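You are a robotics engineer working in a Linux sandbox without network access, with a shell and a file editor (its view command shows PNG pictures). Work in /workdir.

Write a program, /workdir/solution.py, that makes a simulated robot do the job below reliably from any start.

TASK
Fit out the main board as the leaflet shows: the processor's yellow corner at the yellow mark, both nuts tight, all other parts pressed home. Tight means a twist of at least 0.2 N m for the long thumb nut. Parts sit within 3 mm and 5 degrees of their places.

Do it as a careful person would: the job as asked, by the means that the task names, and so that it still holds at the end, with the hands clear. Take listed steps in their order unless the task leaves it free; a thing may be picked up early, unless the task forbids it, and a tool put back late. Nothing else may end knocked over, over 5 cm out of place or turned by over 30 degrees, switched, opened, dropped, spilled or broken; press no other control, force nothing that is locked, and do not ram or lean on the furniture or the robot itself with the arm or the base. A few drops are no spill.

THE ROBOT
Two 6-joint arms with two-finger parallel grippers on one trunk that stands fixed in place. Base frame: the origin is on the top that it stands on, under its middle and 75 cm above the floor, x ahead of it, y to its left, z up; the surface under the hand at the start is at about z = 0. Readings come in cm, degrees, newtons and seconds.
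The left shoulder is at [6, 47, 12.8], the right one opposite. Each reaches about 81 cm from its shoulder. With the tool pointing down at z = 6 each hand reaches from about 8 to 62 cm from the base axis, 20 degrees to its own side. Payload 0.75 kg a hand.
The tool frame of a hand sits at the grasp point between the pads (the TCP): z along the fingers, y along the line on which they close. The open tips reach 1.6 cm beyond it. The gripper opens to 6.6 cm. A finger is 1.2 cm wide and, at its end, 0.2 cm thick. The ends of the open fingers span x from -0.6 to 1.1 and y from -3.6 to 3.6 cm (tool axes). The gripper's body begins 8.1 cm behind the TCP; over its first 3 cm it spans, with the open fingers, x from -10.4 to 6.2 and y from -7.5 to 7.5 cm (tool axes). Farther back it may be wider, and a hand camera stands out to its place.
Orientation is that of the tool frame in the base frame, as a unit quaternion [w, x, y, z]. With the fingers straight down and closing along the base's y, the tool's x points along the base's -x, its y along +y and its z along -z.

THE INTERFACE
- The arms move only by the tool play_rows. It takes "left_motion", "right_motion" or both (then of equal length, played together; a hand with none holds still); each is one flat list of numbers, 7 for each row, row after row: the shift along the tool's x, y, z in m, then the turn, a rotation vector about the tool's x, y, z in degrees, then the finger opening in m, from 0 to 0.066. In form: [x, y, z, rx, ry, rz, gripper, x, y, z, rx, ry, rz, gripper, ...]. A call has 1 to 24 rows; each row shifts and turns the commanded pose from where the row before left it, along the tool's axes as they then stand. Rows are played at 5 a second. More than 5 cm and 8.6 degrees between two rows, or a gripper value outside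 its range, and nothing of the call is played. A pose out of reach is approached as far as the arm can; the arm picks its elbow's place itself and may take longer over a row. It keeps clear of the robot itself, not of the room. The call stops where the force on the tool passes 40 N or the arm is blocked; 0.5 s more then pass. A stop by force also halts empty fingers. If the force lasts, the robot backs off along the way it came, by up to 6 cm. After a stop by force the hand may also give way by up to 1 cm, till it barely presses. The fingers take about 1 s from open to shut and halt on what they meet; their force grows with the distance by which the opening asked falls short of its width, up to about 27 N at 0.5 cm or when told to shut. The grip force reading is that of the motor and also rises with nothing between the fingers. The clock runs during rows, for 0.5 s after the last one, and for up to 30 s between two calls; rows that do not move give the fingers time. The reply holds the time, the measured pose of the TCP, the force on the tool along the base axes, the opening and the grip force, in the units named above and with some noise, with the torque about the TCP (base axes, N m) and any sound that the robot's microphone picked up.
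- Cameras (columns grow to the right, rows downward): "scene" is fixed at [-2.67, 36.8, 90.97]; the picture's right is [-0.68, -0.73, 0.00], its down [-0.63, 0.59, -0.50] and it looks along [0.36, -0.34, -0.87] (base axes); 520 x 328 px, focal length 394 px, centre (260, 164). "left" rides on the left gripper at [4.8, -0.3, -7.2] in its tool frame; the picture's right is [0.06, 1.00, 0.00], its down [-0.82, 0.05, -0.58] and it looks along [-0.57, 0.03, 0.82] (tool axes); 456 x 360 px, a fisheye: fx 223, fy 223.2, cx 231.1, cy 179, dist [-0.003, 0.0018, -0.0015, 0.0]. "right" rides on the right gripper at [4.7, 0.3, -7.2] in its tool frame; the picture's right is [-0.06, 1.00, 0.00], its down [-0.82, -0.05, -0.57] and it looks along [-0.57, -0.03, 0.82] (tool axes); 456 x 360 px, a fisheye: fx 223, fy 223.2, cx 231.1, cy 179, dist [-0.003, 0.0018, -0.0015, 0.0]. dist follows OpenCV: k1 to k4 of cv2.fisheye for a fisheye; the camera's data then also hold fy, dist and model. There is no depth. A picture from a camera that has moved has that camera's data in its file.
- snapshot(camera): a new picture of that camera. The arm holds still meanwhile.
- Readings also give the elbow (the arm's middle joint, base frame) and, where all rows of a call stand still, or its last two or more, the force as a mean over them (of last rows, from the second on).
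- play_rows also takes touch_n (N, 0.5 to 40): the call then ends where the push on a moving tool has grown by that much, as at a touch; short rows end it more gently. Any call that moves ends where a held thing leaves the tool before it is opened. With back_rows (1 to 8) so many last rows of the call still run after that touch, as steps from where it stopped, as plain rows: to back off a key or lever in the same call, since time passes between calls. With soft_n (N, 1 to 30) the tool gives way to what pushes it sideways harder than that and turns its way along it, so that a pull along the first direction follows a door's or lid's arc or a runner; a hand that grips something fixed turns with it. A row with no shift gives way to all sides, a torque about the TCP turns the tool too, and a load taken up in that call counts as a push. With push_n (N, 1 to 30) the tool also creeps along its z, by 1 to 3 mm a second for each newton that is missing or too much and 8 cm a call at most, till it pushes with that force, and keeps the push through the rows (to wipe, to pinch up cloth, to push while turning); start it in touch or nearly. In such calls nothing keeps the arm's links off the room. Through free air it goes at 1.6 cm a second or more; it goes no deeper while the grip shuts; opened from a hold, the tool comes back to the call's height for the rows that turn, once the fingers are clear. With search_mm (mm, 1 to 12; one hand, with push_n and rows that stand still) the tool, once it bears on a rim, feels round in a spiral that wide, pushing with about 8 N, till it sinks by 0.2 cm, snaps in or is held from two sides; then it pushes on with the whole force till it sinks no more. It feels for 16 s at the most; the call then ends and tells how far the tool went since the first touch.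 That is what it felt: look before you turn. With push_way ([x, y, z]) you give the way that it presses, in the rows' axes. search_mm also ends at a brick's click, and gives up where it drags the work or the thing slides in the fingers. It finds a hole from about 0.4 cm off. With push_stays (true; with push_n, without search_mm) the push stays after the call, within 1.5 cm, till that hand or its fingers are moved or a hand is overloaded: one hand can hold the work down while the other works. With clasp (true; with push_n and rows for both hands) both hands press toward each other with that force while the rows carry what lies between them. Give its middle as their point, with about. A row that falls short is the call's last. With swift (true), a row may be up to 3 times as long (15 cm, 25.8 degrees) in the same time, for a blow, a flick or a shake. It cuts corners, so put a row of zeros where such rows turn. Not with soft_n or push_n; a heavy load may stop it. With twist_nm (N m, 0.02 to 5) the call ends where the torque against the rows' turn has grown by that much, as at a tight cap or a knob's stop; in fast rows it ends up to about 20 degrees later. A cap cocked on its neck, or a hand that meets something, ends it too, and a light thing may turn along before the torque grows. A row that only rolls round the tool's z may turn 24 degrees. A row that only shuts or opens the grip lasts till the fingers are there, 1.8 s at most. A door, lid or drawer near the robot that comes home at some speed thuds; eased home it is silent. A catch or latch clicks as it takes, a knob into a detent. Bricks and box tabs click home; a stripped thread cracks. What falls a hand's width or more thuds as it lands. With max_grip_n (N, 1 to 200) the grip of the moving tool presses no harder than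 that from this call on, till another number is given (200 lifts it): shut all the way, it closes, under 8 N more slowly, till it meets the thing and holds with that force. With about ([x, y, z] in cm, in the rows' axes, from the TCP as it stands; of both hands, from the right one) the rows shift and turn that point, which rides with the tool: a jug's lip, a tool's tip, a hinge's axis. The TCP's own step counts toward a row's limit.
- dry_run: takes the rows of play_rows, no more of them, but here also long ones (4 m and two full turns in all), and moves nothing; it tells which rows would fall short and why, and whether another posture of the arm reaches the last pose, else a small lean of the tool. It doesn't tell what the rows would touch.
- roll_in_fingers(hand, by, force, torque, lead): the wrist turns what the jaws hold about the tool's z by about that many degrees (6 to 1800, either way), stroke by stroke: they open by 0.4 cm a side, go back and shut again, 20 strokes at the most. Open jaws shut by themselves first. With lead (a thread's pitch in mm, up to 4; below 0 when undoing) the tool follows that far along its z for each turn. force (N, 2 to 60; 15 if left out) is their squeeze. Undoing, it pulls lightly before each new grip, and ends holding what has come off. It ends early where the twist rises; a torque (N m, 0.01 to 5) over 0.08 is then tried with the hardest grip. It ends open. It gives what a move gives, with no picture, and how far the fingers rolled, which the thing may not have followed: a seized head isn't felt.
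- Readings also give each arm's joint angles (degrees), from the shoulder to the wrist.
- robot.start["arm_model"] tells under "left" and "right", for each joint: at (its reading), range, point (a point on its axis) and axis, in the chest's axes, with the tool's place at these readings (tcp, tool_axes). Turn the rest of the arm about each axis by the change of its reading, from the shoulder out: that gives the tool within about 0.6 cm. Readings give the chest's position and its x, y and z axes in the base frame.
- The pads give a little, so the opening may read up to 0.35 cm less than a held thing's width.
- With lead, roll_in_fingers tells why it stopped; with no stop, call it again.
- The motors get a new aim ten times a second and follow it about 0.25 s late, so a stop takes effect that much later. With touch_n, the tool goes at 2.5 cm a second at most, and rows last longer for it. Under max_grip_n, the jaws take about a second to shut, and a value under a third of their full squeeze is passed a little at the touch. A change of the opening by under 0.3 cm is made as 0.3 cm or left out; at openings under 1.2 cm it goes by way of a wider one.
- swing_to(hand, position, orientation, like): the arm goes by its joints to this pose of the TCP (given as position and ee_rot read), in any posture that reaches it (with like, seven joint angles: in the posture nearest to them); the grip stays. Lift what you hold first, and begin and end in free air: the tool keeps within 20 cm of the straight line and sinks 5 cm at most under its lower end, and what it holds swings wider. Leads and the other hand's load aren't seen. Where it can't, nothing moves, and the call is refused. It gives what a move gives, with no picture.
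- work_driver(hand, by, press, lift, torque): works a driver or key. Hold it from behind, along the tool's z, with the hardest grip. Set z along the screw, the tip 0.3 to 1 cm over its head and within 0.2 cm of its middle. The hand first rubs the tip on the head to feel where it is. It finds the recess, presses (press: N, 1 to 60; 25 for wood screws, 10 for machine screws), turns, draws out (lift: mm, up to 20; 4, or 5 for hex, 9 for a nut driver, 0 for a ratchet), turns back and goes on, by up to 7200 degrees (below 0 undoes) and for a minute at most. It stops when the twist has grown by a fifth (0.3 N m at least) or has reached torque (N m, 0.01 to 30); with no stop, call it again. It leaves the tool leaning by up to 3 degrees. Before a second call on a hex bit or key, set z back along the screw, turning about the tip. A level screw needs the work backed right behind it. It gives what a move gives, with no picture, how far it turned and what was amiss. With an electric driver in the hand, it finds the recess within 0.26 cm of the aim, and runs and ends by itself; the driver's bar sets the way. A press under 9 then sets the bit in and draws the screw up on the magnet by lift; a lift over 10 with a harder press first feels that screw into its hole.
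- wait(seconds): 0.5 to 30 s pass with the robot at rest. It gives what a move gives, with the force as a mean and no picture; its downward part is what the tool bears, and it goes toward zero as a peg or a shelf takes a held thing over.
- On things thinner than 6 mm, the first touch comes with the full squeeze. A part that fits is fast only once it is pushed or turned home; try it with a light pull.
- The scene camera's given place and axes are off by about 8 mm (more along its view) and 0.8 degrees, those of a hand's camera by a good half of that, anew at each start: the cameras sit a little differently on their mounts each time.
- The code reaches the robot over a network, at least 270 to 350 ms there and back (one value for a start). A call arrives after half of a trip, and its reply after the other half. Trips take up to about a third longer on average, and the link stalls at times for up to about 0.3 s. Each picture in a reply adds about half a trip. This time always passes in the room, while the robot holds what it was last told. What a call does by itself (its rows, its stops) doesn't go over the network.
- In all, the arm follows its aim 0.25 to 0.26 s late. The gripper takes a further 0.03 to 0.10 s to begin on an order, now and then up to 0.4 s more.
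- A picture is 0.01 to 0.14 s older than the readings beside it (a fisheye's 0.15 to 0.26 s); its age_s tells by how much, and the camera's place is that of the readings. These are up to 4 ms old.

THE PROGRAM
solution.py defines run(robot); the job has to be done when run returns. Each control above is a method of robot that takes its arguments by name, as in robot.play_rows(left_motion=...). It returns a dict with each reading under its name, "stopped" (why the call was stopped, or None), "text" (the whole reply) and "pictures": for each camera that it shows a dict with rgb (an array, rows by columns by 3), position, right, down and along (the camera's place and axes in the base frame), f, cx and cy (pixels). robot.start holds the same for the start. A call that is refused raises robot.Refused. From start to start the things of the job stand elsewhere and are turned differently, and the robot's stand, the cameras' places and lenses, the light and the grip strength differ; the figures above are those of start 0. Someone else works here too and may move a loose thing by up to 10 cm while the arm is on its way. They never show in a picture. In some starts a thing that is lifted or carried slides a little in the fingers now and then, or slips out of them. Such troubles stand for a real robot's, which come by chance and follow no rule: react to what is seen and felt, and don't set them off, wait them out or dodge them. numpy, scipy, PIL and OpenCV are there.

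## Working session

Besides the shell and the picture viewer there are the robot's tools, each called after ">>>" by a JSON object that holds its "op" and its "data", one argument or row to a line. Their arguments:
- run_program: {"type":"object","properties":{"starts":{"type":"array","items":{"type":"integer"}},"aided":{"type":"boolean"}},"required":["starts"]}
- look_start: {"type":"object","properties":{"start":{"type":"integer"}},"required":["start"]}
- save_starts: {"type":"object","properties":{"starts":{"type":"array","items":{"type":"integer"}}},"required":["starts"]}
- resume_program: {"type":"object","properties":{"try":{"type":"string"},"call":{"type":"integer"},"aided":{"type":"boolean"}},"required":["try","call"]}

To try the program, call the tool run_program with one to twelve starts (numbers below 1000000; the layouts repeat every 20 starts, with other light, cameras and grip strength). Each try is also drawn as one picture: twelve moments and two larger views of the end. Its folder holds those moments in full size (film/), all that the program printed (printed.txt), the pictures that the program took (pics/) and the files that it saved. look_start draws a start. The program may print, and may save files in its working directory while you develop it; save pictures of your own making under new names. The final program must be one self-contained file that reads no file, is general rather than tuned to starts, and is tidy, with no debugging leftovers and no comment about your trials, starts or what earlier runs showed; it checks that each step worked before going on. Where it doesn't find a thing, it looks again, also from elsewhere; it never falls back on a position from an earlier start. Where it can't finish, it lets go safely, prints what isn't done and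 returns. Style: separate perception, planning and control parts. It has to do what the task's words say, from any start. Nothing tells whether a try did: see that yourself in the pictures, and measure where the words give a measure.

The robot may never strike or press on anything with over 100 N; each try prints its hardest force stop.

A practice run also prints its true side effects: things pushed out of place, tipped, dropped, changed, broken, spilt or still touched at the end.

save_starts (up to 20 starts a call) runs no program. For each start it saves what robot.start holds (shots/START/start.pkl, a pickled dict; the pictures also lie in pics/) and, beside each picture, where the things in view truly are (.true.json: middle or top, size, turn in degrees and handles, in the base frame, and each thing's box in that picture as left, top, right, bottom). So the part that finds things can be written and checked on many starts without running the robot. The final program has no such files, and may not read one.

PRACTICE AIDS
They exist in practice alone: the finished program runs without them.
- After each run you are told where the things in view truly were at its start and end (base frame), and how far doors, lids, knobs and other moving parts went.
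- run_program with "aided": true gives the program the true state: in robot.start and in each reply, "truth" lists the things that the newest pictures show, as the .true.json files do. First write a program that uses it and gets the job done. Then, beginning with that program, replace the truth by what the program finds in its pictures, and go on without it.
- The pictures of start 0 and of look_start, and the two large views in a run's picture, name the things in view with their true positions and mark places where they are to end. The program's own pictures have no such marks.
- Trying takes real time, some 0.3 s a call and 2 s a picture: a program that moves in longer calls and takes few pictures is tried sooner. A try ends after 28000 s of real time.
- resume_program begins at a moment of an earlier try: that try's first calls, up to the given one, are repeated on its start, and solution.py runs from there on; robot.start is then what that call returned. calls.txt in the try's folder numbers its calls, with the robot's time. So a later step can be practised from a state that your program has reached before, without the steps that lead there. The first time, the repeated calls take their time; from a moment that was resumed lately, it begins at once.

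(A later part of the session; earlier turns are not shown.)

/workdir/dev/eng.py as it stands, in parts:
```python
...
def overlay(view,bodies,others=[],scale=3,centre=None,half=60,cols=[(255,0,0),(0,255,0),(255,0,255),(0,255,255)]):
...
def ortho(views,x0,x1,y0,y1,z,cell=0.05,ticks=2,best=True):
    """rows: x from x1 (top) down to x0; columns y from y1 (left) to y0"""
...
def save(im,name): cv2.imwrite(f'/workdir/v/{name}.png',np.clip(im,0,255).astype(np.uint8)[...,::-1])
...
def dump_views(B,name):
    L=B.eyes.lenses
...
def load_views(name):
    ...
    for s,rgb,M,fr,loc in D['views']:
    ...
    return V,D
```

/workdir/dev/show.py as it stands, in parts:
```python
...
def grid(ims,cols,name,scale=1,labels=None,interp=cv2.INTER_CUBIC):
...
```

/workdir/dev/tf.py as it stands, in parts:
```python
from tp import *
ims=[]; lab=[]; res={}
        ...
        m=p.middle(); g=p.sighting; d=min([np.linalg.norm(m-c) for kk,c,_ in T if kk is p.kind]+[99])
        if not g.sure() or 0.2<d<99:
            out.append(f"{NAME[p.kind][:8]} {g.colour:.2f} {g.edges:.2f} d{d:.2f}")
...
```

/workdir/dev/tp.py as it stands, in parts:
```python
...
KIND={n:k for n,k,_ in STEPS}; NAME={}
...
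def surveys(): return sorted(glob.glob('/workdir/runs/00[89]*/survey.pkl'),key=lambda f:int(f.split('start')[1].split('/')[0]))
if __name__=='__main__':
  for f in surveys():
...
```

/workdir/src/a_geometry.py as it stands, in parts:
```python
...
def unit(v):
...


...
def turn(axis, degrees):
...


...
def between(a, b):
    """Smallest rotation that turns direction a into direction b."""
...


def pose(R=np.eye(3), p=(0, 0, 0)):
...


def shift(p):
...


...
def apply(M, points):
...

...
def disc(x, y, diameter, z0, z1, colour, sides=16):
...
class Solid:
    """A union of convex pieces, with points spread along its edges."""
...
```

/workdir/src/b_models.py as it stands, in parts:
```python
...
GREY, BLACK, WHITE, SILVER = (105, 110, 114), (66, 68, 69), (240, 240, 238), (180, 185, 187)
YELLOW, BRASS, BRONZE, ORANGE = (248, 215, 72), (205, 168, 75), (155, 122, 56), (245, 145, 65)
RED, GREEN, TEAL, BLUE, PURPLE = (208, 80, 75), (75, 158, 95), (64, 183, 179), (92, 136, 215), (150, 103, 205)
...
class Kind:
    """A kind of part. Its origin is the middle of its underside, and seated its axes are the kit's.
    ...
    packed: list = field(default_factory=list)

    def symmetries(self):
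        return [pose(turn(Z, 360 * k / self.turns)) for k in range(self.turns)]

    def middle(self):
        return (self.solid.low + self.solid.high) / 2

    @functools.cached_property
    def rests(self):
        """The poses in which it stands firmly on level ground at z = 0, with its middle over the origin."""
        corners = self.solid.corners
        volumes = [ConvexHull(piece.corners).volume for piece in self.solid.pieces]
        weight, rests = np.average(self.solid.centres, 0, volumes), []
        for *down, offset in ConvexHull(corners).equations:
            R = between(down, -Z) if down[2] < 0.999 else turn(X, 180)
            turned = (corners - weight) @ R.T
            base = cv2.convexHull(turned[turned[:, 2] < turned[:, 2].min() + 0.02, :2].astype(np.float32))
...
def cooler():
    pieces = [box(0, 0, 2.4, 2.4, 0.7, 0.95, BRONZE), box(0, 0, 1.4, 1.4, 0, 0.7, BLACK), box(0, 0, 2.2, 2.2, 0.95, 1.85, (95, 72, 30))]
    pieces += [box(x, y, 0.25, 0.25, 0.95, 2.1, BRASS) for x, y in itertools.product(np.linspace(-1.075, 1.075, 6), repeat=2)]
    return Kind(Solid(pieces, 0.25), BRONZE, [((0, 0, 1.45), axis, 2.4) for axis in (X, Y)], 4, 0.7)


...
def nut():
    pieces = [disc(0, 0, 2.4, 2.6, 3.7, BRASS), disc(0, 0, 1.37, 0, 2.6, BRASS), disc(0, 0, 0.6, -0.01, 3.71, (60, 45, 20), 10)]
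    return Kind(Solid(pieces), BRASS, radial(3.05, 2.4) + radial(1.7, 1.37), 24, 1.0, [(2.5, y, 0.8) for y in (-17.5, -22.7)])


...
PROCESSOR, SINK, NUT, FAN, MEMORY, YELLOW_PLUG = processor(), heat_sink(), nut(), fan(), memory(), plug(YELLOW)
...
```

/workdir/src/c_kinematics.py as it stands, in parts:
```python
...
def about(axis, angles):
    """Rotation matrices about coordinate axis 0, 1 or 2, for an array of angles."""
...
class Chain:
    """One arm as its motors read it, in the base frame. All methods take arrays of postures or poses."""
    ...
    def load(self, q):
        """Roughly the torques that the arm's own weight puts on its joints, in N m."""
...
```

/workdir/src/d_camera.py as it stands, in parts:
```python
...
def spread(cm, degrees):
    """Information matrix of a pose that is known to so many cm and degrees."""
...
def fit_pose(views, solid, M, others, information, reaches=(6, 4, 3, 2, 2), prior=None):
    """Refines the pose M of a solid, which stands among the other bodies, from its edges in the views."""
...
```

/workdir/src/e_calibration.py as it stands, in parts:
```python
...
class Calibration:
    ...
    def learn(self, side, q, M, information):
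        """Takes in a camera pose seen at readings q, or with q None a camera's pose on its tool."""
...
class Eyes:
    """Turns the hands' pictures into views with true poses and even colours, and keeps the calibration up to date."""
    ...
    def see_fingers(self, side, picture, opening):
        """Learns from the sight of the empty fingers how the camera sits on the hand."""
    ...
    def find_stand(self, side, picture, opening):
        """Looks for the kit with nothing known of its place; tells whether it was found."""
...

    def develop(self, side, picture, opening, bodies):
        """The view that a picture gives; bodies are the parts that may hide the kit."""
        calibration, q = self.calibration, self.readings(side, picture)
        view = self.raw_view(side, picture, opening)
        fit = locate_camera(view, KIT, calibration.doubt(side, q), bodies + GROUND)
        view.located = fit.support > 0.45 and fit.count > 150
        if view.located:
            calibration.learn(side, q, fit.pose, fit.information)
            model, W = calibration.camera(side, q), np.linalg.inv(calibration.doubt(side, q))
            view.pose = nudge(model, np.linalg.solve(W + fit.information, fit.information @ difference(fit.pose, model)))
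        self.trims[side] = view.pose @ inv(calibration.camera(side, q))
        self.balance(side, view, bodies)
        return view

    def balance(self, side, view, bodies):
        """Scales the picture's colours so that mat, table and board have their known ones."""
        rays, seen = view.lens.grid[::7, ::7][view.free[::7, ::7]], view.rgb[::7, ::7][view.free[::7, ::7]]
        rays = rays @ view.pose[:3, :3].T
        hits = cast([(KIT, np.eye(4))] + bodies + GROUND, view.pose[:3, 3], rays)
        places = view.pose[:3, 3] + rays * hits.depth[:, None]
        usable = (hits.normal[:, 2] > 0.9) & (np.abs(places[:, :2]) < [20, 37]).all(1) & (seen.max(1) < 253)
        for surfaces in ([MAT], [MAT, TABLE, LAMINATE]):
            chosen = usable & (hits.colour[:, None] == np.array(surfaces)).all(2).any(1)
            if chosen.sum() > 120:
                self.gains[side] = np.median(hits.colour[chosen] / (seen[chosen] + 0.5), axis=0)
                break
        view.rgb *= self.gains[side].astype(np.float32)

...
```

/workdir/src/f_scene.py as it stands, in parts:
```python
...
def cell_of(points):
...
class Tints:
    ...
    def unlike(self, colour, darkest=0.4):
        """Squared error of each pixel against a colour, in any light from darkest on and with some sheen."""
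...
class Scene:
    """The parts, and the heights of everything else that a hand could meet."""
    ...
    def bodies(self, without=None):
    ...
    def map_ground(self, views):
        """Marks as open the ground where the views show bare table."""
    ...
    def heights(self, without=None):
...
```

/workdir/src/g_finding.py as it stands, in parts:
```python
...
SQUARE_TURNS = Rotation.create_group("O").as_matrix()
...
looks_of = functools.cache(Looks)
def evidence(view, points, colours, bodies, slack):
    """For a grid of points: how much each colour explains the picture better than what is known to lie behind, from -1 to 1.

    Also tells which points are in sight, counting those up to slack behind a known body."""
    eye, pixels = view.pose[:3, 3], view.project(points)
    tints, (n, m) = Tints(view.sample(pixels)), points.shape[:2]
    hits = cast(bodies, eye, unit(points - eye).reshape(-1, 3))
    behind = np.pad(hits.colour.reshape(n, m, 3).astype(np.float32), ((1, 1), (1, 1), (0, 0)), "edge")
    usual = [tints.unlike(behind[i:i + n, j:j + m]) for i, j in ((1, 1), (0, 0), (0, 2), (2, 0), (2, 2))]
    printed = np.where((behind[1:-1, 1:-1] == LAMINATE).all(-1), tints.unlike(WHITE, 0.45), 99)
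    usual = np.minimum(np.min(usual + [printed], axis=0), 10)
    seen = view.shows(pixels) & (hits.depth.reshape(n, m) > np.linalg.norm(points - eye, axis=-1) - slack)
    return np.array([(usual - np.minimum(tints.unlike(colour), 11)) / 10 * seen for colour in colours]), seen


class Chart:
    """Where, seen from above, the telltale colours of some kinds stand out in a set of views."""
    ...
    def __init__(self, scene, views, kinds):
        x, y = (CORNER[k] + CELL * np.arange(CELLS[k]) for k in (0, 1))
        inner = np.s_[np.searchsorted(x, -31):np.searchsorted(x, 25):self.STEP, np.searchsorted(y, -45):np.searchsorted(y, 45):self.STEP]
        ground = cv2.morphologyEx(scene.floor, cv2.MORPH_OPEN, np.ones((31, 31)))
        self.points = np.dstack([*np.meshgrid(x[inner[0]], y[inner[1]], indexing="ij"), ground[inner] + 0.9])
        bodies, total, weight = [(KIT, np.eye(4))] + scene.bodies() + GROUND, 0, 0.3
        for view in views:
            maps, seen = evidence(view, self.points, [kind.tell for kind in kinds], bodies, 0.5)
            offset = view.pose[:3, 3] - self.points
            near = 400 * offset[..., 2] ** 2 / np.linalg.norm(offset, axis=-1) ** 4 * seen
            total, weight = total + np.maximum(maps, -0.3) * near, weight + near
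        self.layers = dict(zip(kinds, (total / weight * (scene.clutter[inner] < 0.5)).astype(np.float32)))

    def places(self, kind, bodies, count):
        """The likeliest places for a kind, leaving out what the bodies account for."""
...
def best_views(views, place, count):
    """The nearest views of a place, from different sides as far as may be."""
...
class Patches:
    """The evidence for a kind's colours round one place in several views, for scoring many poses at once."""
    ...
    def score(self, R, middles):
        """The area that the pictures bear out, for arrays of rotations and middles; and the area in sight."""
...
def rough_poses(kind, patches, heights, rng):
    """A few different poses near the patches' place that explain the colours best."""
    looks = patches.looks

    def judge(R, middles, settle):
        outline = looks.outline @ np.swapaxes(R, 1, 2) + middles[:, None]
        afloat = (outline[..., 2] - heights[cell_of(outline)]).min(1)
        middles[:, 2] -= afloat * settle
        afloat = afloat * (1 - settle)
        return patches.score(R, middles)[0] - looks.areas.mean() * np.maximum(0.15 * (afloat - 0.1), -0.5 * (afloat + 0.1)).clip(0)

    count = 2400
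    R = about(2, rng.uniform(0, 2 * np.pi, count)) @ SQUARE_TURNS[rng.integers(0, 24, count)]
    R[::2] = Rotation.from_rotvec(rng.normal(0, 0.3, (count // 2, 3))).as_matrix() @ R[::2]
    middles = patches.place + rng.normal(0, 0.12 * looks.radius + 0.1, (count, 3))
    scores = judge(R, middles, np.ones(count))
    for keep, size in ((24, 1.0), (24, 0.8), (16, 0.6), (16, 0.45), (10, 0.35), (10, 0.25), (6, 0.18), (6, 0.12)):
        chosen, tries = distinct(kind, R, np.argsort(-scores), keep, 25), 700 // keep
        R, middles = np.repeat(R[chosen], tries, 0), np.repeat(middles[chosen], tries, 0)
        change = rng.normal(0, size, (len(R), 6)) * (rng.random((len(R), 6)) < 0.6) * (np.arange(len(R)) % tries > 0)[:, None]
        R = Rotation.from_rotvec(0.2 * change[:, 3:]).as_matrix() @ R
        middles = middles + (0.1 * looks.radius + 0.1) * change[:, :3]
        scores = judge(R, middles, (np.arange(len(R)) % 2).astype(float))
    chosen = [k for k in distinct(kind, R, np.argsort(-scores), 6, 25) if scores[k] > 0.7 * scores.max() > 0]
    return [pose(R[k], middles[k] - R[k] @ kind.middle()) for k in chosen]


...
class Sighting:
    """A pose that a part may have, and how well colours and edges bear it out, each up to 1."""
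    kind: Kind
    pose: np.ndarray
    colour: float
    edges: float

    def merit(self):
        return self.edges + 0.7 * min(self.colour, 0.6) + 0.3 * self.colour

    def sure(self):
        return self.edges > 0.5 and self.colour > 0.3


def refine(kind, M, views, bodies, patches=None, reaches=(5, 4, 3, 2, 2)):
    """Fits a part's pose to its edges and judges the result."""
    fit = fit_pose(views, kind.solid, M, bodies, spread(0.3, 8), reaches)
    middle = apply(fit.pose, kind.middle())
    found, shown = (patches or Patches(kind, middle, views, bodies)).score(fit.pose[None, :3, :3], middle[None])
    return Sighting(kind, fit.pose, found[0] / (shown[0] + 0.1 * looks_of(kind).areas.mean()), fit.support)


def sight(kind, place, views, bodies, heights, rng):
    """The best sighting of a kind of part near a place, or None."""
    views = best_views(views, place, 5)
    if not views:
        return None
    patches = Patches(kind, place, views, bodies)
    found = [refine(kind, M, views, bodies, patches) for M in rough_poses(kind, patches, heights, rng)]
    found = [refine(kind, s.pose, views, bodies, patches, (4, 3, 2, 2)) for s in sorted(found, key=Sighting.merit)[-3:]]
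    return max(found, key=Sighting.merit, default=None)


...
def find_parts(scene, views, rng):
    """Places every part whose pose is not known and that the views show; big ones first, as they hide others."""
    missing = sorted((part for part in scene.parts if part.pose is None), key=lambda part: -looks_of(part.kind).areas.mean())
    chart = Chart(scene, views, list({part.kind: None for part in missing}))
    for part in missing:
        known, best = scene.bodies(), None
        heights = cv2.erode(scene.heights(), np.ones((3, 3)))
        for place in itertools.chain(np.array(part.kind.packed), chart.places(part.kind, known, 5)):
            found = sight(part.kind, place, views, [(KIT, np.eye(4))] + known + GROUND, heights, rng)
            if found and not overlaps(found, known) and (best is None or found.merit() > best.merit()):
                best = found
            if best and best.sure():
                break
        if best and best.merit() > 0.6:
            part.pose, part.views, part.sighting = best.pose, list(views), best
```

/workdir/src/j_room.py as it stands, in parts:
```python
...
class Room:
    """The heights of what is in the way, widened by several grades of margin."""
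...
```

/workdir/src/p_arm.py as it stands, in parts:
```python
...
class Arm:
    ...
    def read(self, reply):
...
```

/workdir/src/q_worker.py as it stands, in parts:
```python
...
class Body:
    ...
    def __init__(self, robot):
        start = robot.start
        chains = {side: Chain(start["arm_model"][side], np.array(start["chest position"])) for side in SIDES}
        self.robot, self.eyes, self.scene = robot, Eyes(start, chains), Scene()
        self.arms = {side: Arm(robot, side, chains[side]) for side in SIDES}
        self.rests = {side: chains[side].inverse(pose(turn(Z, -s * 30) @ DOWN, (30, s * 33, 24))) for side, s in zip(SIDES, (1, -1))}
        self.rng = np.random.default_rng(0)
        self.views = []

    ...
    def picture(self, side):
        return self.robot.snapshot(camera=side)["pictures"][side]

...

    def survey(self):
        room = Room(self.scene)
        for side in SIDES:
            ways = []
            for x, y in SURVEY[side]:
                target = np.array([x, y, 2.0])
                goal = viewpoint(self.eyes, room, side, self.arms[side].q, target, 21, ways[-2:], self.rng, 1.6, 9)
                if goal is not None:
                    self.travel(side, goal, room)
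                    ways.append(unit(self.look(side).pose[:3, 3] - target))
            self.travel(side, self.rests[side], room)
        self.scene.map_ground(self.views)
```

```bash
cd /workdir/src; python3 - <<'EOF'
import re
def sub(f,a,b):
    s=open(f).read(); assert a in s,(f,a); open(f,'w').write(s.replace(a,b))
sub('b_models.py','''    pieces = [box(0, 0, 2.4, 2.4, 0.7, 0.95, BRONZE), box(0, 0, 1.4, 1.4, 0, 0.7, BLACK), box(0, 0, 2.2, 2.2, 0.95, 1.85, (95, 72, 30))]
    pieces += [box(x, y, 0.25, 0.25, 0.95, 2.1, BRASS) for x, y in itertools.product(np.linspace(-1.075, 1.075, 6), repeat=2)]
    return Kind(Solid(pieces, 0.25), BRONZE,''','''    pieces = [box(0, 0, 2.4, 2.4, 0.7, 2.08, BRONZE), box(0, 0, 1.4, 1.4, 0, 0.7, BLACK)]
    return Kind(Solid(pieces, 0.1), BRONZE,''')
sub('b_models.py','(155, 122, 56)','(185, 148, 66)')
sub('b_models.py','disc(0, 0, 0.6, -0.01, 3.71, (60, 45, 20), 10)','disc(0, 0, 0.6, -0.001, 3.701, (60, 45, 20), 10)')
sub('b_models.py','''    @functools.cached_property
    def rests''','''    def rolls(self):
        return self.solid.pieces[0].round

    @functools.cached_property
    def rests''')
sub('g_finding.py','''    return np.array([(usual - np.minimum(tints.unlike(colour), 11)) / 10 * seen for colour in colours]), seen''',
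'''    errors = [np.minimum(tints.unlike(colour, 0.28), tints.unlike(np.minimum(1.15 * np.array(colour) + 55, 250), 0.85) + 1.5)
              for colour in colours]
    return (usual - np.minimum(errors, 11)) / 10 * seen, seen''')
sub('g_finding.py','''    R = about(2, rng.uniform(0, 2 * np.pi, count)) @ SQUARE_TURNS[rng.integers(0, 24, count)]
''','''    upright = np.vstack([SQUARE_TURNS[rng.integers(0, 24, count // 4)], rng.choice(kind.rests, 3 * count // 4)[:, :3, :3]])
    R = about(2, rng.uniform(0, 2 * np.pi, count)) @ upright
''')
sub('g_finding.py','''def refine(kind, M, views, bodies, patches=None, reaches=(5, 4, 3, 2, 2)):
    """Fits a part's pose to its edges and judges the result."""
    fit = fit_pose(views, kind.solid, M, bodies, spread(0.3, 8), reaches)
    middle = apply(fit.pose, kind.middle())
    found, shown = (patches or Patches(kind, middle, views, bodies)).score(fit.pose[None, :3, :3], middle[None])
    return Sighting(kind, fit.pose, found[0] / (shown[0] + 0.1 * looks_of(kind).areas.mean()), fit.support)
''','''def settled(kind, M, heights):
    """The nearest pose in which the part rests on the level ground under it, and the information that resting gives."""
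    up, ups = M[2, :3], np.array(kind.rests)[:, 2, :3]
    free = [Z]
    if kind.rolls():
        ups[:, :2] = np.linalg.norm(ups[:, :2], axis=1, keepdims=True) * unit(up[:2])
        free += [unit(M[:3, 2] * [1, 1, 0])] if abs(up[2]) < 0.9 else []
    R, middle = between(M[:3, :3] @ ups[(ups @ up).argmax()], Z) @ M[:3, :3], apply(M, kind.middle())
    outline = looks_of(kind).outline @ R.T + middle
    middle[2] += np.median(heights[cell_of(outline)]) - outline[:, 2].min()
    information = spread([0.3, 0.3, 0.03], 0.7)
    information[3:, 3:] *= np.eye(3) - 0.995 * np.transpose(free) @ free
    return pose(R, middle - R @ kind.middle()), information


def refine(kind, M, views, bodies, patches=None, reaches=(5, 4, 3, 2, 2), information=None):
    """Fits a part's pose to its edges and judges the result."""
    fit = fit_pose(views, kind.solid, M, bodies, spread(0.3, 8) if information is None else information, reaches)
    middle = apply(fit.pose, kind.middle())
    found, shown = (patches or Patches(kind, middle, views, bodies)).score(fit.pose[None, :3, :3], middle[None])
    return Sighting(kind, fit.pose, found[0] / (shown[0] + 0.1 * looks_of(kind).areas.mean()), fit.support, information is not None)


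def best_of(kind, poses, views, bodies, heights, patches=None):
    """The best sighting that some rough poses lead to, left free or made to rest."""
    found = [Sighting(kind, M, 0, 0) for M in poses]
    for keep, reaches in ((3, (5, 4, 3, 2, 2)), (1, (4, 3, 2, 2))):
        starts = [start for s in found for start in ((s.pose, None), settled(kind, s.pose, heights))]
        found = sorted((refine(kind, M, views, bodies, patches, reaches, W) for M, W in starts), key=Sighting.merit)[-keep:]
    return found[0] if found else None
''')
sub('g_finding.py','''    found = [refine(kind, M, views, bodies, patches) for M in rough_poses(kind, patches, heights, rng)]
    found = [refine(kind, s.pose, views, bodies, patches, (4, 3, 2, 2)) for s in sorted(found, key=Sighting.merit)[-3:]]
    return max(found, key=Sighting.merit, default=None)
''','''    packed = [shift(p) @ pose(turn(Z, a)) for p in kind.packed if np.linalg.norm(p + kind.middle() - place) < 0.1
              for a in range(0, 360 // min(kind.turns, 4), 90 if kind is PROCESSOR else 180)]
    return best_of(kind, packed or rough_poses(kind, patches, heights, rng), views, bodies, heights, patches)
''')
sub('g_finding.py','itertools.chain(np.array(part.kind.packed), chart','itertools.chain([p + part.kind.middle() for p in part.kind.packed], chart')
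sub('g_finding.py','''    edges: float

    def merit(self):
        return self.edges + 0.7 * min(self.colour, 0.6) + 0.3 * self.colour
''','''    edges: float
    resting: bool = False

    def merit(self):
        return self.edges + 0.7 * min(self.colour, 0.6) + 0.3 * self.colour + 0.05 * self.resting
''')
sub('g_finding.py','''        self.layers = dict(zip(kinds, (total / weight * (scene.clutter[inner] < 0.5)).astype(np.float32)))''',
'''        clear = cv2.dilate(scene.clutter[inner], np.ones((7, 7))) < 0.5
        self.layers = dict(zip(kinds, (total / weight * clear).astype(np.float32)))''')
sub('e_calibration.py','''    def develop(self, side, picture, opening, bodies):
        """The view that a picture gives; bodies are the parts that may hide the kit."""''','''    def develop(self, side, picture, opening, bodies, learn=True):
        """The view that a picture gives; bodies are the parts that may hide the kit."""''')
sub('e_calibration.py','''            calibration.learn(side, q, fit.pose, fit.information)
            model,''','''            if learn:
                calibration.learn(side, q, fit.pose, fit.information)
            model,''')
sub('e_calibration.py','(np.abs(places[:, :2]) < [20, 37]).all(1)','(np.abs(places[:, :2] - [-6, 0]) < [24, 37]).all(1)')
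EOF
cd ../dev; cat > redo.py <<'EOF'
# re-locate the stored survey views with the final calibration
from tp import *
import pickle
for f in surveys():
    s=int(f.split('start')[1].split('/')[0])
    if s==17: continue
    V,D=load_views(f); print(s,''.join('L' if v.located else '-' for v in V),os.listdir(os.path.dirname(f)+'/pics')[:4])
EOF
python3 redo.py; sed -n 1,30p show.py
```

```text
0 L-L-LLLLLLLLLLLLLLL ['043_right.json', '000_scene.png', '000_left.json', '016_left.json']
1 LLLLLLLLLLLLLLL-LLL ['014_left.png', '043_right.json', '024_left.png', '000_scene.png']
3 LLLLLLLLLLLLLLL-LLL ['014_left.png', '043_right.json', '024_left.png', '000_scene.png']
4 LLLLLLLLLLLLLLLLL-L ['043_right.json', '032_right.png', '000_scene.png', '000_left.json']
7 LLLLLL-LL-LLLLL-LLL ['043_right.json', '024_left.png', '000_scene.png', '000_left.json']
9 LLLLLLLLLLLLLL--LLL ['047_right.json', '032_right.png', '000_scene.png', '042_right.png']
12 LLLLLLLLLLLLLLLLL-L ['043_right.json', '024_left.png', '000_scene.png', '000_left.json']
14 LLLLLLLLLLLLLLLLLLL ['047_right.json', '032_right.png', '000_scene.png', '042_right.png']
18 LLLLLLLLLLLLLL-LLLL ['014_left.png', '043_right.json', '024_left.png', '000_scene.png']
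import numpy as np, cv2, pickle
def load(run): return pickle.load(open(f'/workdir/runs/{run}/log.pkl','rb'))
def snaps(log): return [e for e in log if e[0]=='snap']
def grid(ims,cols,name,scale=1,labels=None,interp=cv2.INTER_CUBIC):
    ims=[cv2.resize(np.ascontiguousarray(i),None,fx=scale,fy=scale,interpolation=interp) if scale!=1 else np.ascontiguousarray(i).copy() for i in ims]
    h=max(i.shape[0] for i in ims); w=max(i.shape[1] for i in ims); rows=-(-len(ims)//cols)
    M=np.zeros((rows*h,cols*w,3),np.uint8)
    for k,i in enumerate(ims):
        if i.ndim==2: i=np.dstack([i]*3)
        i=np.clip(i,0,255).astype(np.uint8).copy()
        cv2.putText(i,str(labels[k] if labels else k),(3,13),0,0.45,(255,0,0),1)
        M[k//cols*h:k//cols*h+i.shape[0],k%cols*w:k%cols*w+i.shape[1]]=i
    cv2.imwrite(f'/workdir/v/{name}.png',M[...,::-1])
def lookat(c,X,half=2.0,n=240,up=(0,0,1),interp=cv2.INTER_CUBIC):
    """virtual pinhole crop around X"""
    X=np.asarray(X,float); a=X-c.M[:3,3]; a/=np.linalg.norm(a); u=np.array(up,float)
    if abs(a@u)>0.97: u=np.array([1.,0,0])
    r=np.cross(a,u); r/=np.linalg.norm(r); d=np.cross(a,r); g=np.linspace(-half,half,n)
    P=X+g[None,:,None]*r+g[:,None,None]*d; uv=c.proj(P).astype(np.float32)
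    return cv2.remap(c.rgb,uv[...,0],uv[...,1],interp)
```

```bash
cd /workdir/src; python3 - <<'EOF'
def sub(f,a,b):
    s=open(f).read(); assert a in s,(f,a); open(f,'w').write(s.replace(a,b))
sub('q_worker.py','''    def survey(self):
        room = Room(self.scene)
''','''    def survey(self):
        room, pictures = Room(self.scene), []
''')
EOF
cd ../dev; cat /workdir/runs/009_start1/pics/014_left.json; cat > redo.py <<'EOF'
# replay the stored survey pictures through the present code
from tp import *
def picture(png):
    d=json.load(open(png[:-4]+'.json')); d=d.get('camera',d); d['rgb']=cv2.imread(png)[...,::-1].copy(); return d
class Fake: pass
def replay(folder,s):
    start=pickle.load(open(f'/workdir/shots/{s}/start.pkl','rb'))
    chains={side:Chain(start["arm_model"][side],np.array(start["chest position"])) for side in SIDES}
    E=Eyes(start,chains); P=[(f.split('_')[-1][:-4],picture(f)) for f in sorted(glob.glob(folder+'/pics/*.png')) if not os.path.basename(f).startswith('000')]
    for side in SIDES: E.see_fingers(side,start['pictures'][side],6.6)
    assert E.find_stand(*P[0],6.6)
    V=[E.develop(side,p,6.6,[]) for side,p in P]
    V=[E.develop(side,p,6.6,[],not v.located) for (side,p),v in zip(P,V)]
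    B=Fake(); B.eyes=E; B.views=V; return B
if __name__=='__main__':
  for f in surveys():
    s=int(f.split('start')[1].split('/')[0])
    if s==17: continue
    t=time.time(); B=replay(os.path.dirname(f),s); dump_views(B,f); print(s,''.join('L' if v.located else '-' for v in B.views),time.time()-t)
EOF
python3 redo.py
```

```text
{"position": [58.97, 24.05, 21.16], "right": [-0.7937, -0.3786, 0.4763], "down": [-0.2841, 0.9229, 0.2603], "along": [-0.538, 0.0712, -0.8399], "f": 223.0, "cx": 231.1, "cy": 179.0, "fy": 223.2, "dist": [-0.003, 0.0018, -0.0015, 0.0], "model": "fisheye", "age_s": 0.193}0 LLLLLLLLLLLLLLLLLLL 3.3584227561950684
1 LLLLLLLLLLLLLLL-LLL 3.2575907707214355
3 LLLLLLLLLLLLLLL-LLL 3.150404930114746
4 LLLLLLLLLLLLLLLLL-L 3.4331836700439453
7 LLLLLL-LL-LLLLL-LLL 3.120629072189331
9 LLLLLLLLLLLLLLL-LLL 3.2326266765594482
12 LLLLLLLLLLLLLLLLL-L 3.337125778198242
14 LLLLLLLLLLLLLLLLLLL 3.255341053009033
18 LLLLLLLLLLLLLL-LLLL 3.282449960708618
```

```bash
cd /workdir/dev; sed -i 's/if not g.sure() or 0.2<d<99:/if not (g.edges>0.5 and g.colour>0.2) or 0.2<d<99:/' tf.py; (python3 tf.py 0 1 3 4 7 > /tmp/a.txt; cp ../v/a.png ../v/b.png; cp found.pkl found1.pkl) & (sleep 8; python3 tf.py 9 12 14 18 7 >/tmp/b.txt); wait; cat /tmp/a.txt /tmp/b.txt
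```

```text
0 12 teal mod 0.67 0.46 d0.17 | yellow p 0.20 0.74 d0.11
1 15 chipset  0.60 0.42 d0.09 | memory m 0.39 0.79 d0.21
3 15 white pl 0.71 0.19 d99.00
4 13 chipset  0.61 0.52 d0.24
7 14 teal mod 0.62 0.48 d0.11
7 14 teal mod 0.62 0.48 d0.11
9 10 
12 12 
14 11 beeper 0.17 0.81 d0.05
18 11 chipset  0.57 0.49 d0.14
```

```bash
cd /workdir/dev; cat > t10.py <<'EOF'
from tp import *
f=[f for f in surveys() if 'start3/' in f][0]
V,D=load_views(f); S=Scene(); S.map_ground(V)
res=pickle.load(open('found1.pkl','rb'))[3]
for (n,k,_),M in zip(STEPS,res): print(n,None if M is None else apply(M,k.middle()))
im=ortho(V,-36,38,-56,56,0.8,0.1,10)
c=cv2.resize(S.clutter[::-1,::-1],im.shape[1::-1]); im2=im.copy(); 
e=cv2.Canny(((c>0.5)*255).astype(np.uint8),50,100)>0; im[e]=(255,0,255)
save(im,'a')
EOF
python3 t10.py
```

```text
processor [ -3.879 -19.496   1.885]
beeper [13.076 -2.039  1.466]
chipset cooler [17.609 15.646  1.16 ]
teal module [16.828 -1.276  0.659]
purple module [-0.733 27.824  1.462]
orange module [ 9.953 23.523  1.449]
white plug [ -2.83  -41.587   0.567]
first yellow plug [-16.826  27.88    1.399]
second yellow plug [-15.622  -1.75    1.372]
heat sink [ 16.246 -29.995   2.086]
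first nut [  7.217 -16.528   1.784]
second nut [  6.345 -21.262   1.799]
fan [  1.493 -35.825   1.566]
first memory module [ -9.519 -25.021   2.724]
second memory module [-14.095 -24.987   2.74 ]
red card [16.219 30.771  1.096]
green card [ 7.03  33.039  3.624]
```

View /workdir/v/a.png

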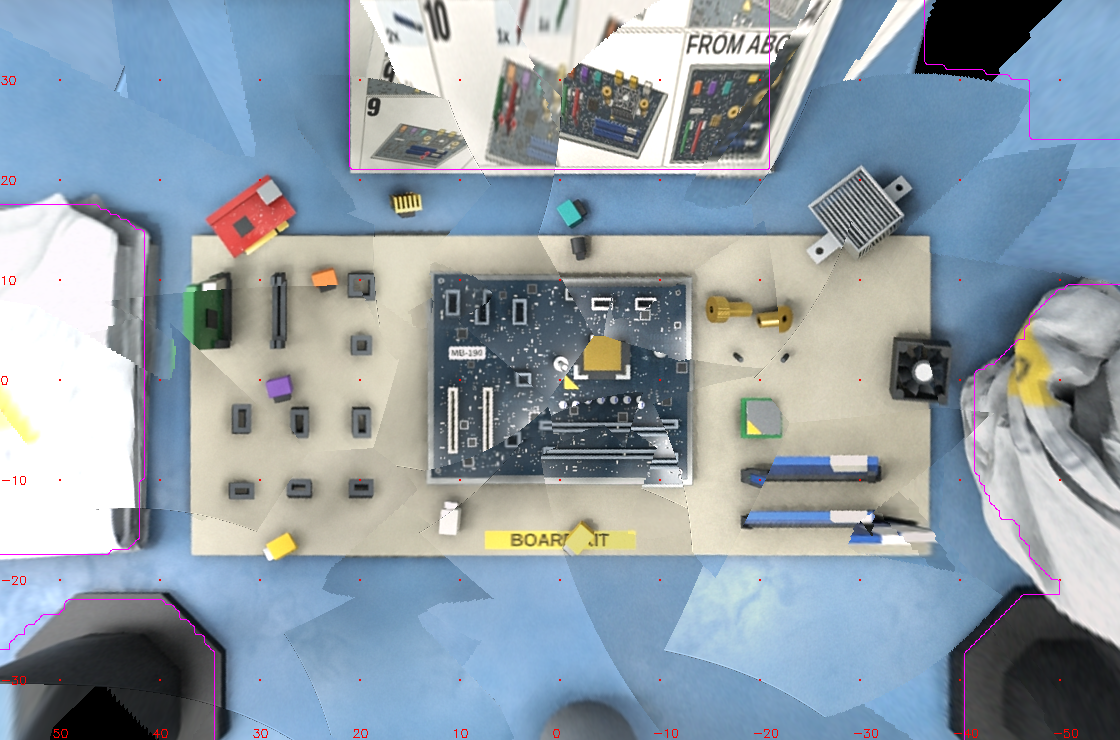

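```bash
cd /workdir/dev; cat > t10.py <<'EOF'
from tp import *
res={**pickle.load(open('found1.pkl','rb')),**pickle.load(open('found.pkl','rb'))}
res[3][6]=shift((-13.5,11.2,0))
pickle.dump(res,open('ref.pkl','wb'))
ims=[]
for f in surveys():
    s=int(f.split('start')[1].split('/')[0])
    if s==17: continue
    V,D=load_views(f); S=Scene(); S.map_ground(V)
    parts=sorted(zip(S.parts,res[s]),key=lambda p:-looks_of(p[0].kind).areas.mean()); C=Chart(S,V,list(NAME)); out=[]
    for p,M in parts:
        m=apply(M,p.kind.middle()); P=list(C.places(p.kind,S.bodies(),12)); d=[np.linalg.norm((m-q)[:2]) for q in P]
        r=[i for i,x in enumerate(d) if x<0.6+0.45*looks_of(p.kind).radius]
        if not r or r[0]>1: out.append(f"{NAME[p.kind][:8]}:{r[:1]}")
        p.pose=M
    print(s,*out); ims.append((C.layers[KIND['white plug']][::-1,::-1]*250+40).clip(0,255))
grid(ims,3,'a',2)
EOF
python3 t10.py
```

```text
0 processo:[] nut:[2]
1 memory m:[] processo:[]
3 processo:[]
4 processo:[] nut:[2]
7 processo:[]Traceback (most recent call last):
  File "/workdir/dev/t10.py", line 10, in <module>
    parts=sorted(zip(S.parts,res[s]),key=lambda p:-looks_of(p[0].kind).areas.mean()); C=Chart(S,V,list(NAME)); out=[]
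                             ~~~^^^
KeyError: 9
```

```bash
cd /workdir/dev; cat > t10.py <<'EOF'
from tp import *
f=[f for f in surveys() if 'start3/' in f][0]
V,D=load_views(f); S=Scene(); S.map_ground(V); k=KIND['white plug']; C=Chart(S,V,[k]); ims=[]
for p in C.places(k,[],5):
    g=sight(k,p,V,[(KIT,np.eye(4))]+GROUND,cv2.erode(S.floor,np.ones((3,3))),np.random.default_rng(0))
    print(p,g and (apply(g.pose,k.middle()),g.colour,g.edges,g.resting))
    if g:
      for v in best_views(V,p,5): ims.append(overlay(v,[(k.solid,g.pose)],[(KIT,np.eye(4))]+GROUND,3,p,30))
grid(ims,5,'a')
EOF
python3 t10.py
```

```text
[  1.  -36.2   1.7] (array([  0.6  , -35.749,   2.185]), np.float64(0.5755947476413023), np.float64(0.3460559180957803), False)
[ 13.4 -26.6   1.7] (array([ 13.601, -26.954,   0.819]), np.float64(0.49948069974167947), np.float64(0.3493802209055597), False)
[ 14.6 -29.8   0.9] (array([ 14.964, -30.621,   1.977]), np.float64(0.6226093429196116), np.float64(0.2171399234173089), False)
[ 17.4 -32.6   0.9] (array([ 16.462, -31.999,   0.553]), np.float64(0.6050638760238558), np.float64(0.22505544702033478), True)
[ 15.8 -31.4   0.9] (array([ 14.964, -31.393,   2.275]), np.float64(0.6405750608120259), np.float64(0.24837395807377816), False)
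```

```bash
cd /workdir/dev; sed -i 's/for p in C.places(k,\[\],5):/for p in [np.array([-13.5,11.2,1.7]),np.array([-13.2,11.2,1.7]),np.array([-14,11.,1.7])]:/' t10.py; python3 t10.py
```

```text
[-13.5  11.2   1.7] (array([-13.514,  10.809,   1.389]), np.float64(0.22478961142623152), np.float64(0.5068207593106263), True)
[-13.2  11.2   1.7] (array([-13.51 ,  10.809,   1.388]), np.float64(0.2981505232770486), np.float64(0.5248468502465623), True)
[-14.   11.    1.7] (array([-13.514,  10.809,   1.389]), np.float64(0.22297970062295108), np.float64(0.5068344134352538), True)
```

```bash
cd /workdir; head -5 runs/009_start1/calls.txt | cut -c1-220; tail -2 runs/009_start1/calls.txt | cut -c1-220; ls runs/009_start1; cat solution.py; cd dev; python3 - <<'EOF'
from tp import *
st=pickle.load(open('/workdir/shots/0/start.pkl','rb')); print(st.keys()); c=Chain(st['arm_model']['left'],np.array(st['chest position'])); print(c.shoulder,c.upper,c.fore,c.hand,np.degrees(c.low),np.degrees(c.high))
EOF
```

```text
1 2.7 s play_rows
2 4.6 s play_rows
3 5.0 s snapshot
4 7.7 s play_rows
5 8.1 s snapshot
40 75.7 s snapshot
41 80.4 s play_rows
calls.txt
film
film.png
pics
printed.txt
solution.py
survey.pkl
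import sys; sys.path.insert(0,'/workdir/dev')
import eng
from eng import *
def run(robot):
    t=time.process_time(); B=Body(robot)
    try:
        B.find_kit(); B.survey()
    finally:
        eng.dump_views(B,'survey.pkl'); print('cpu',round(time.process_time()-t,1),'located',''.join('x' if v.located else '.' for v in B.views))
dict_keys(['stopped', 'text', 'time_s', 'left_position', 'left_ee_rot', 'left_force', 'left_ft_torque', 'left_width', 'left_grip_force', 'left_joint angles', 'left_elbow', 'right_position', 'right_ee_rot', 'right_force', 'right_ft_torque', 'right_width', 'right_grip_force', 'right_joint angles', 'right_elbow', 'chest position', 'chest axes', 'pictures', 'arm_model'])
[ 6.   47.   12.79] 30.590178162279475 29.996514797556067 19.982164547415774 [-175. -104.    2. -175. -105. -175.] [175.  70. 178. 175. 126. 175.]
```

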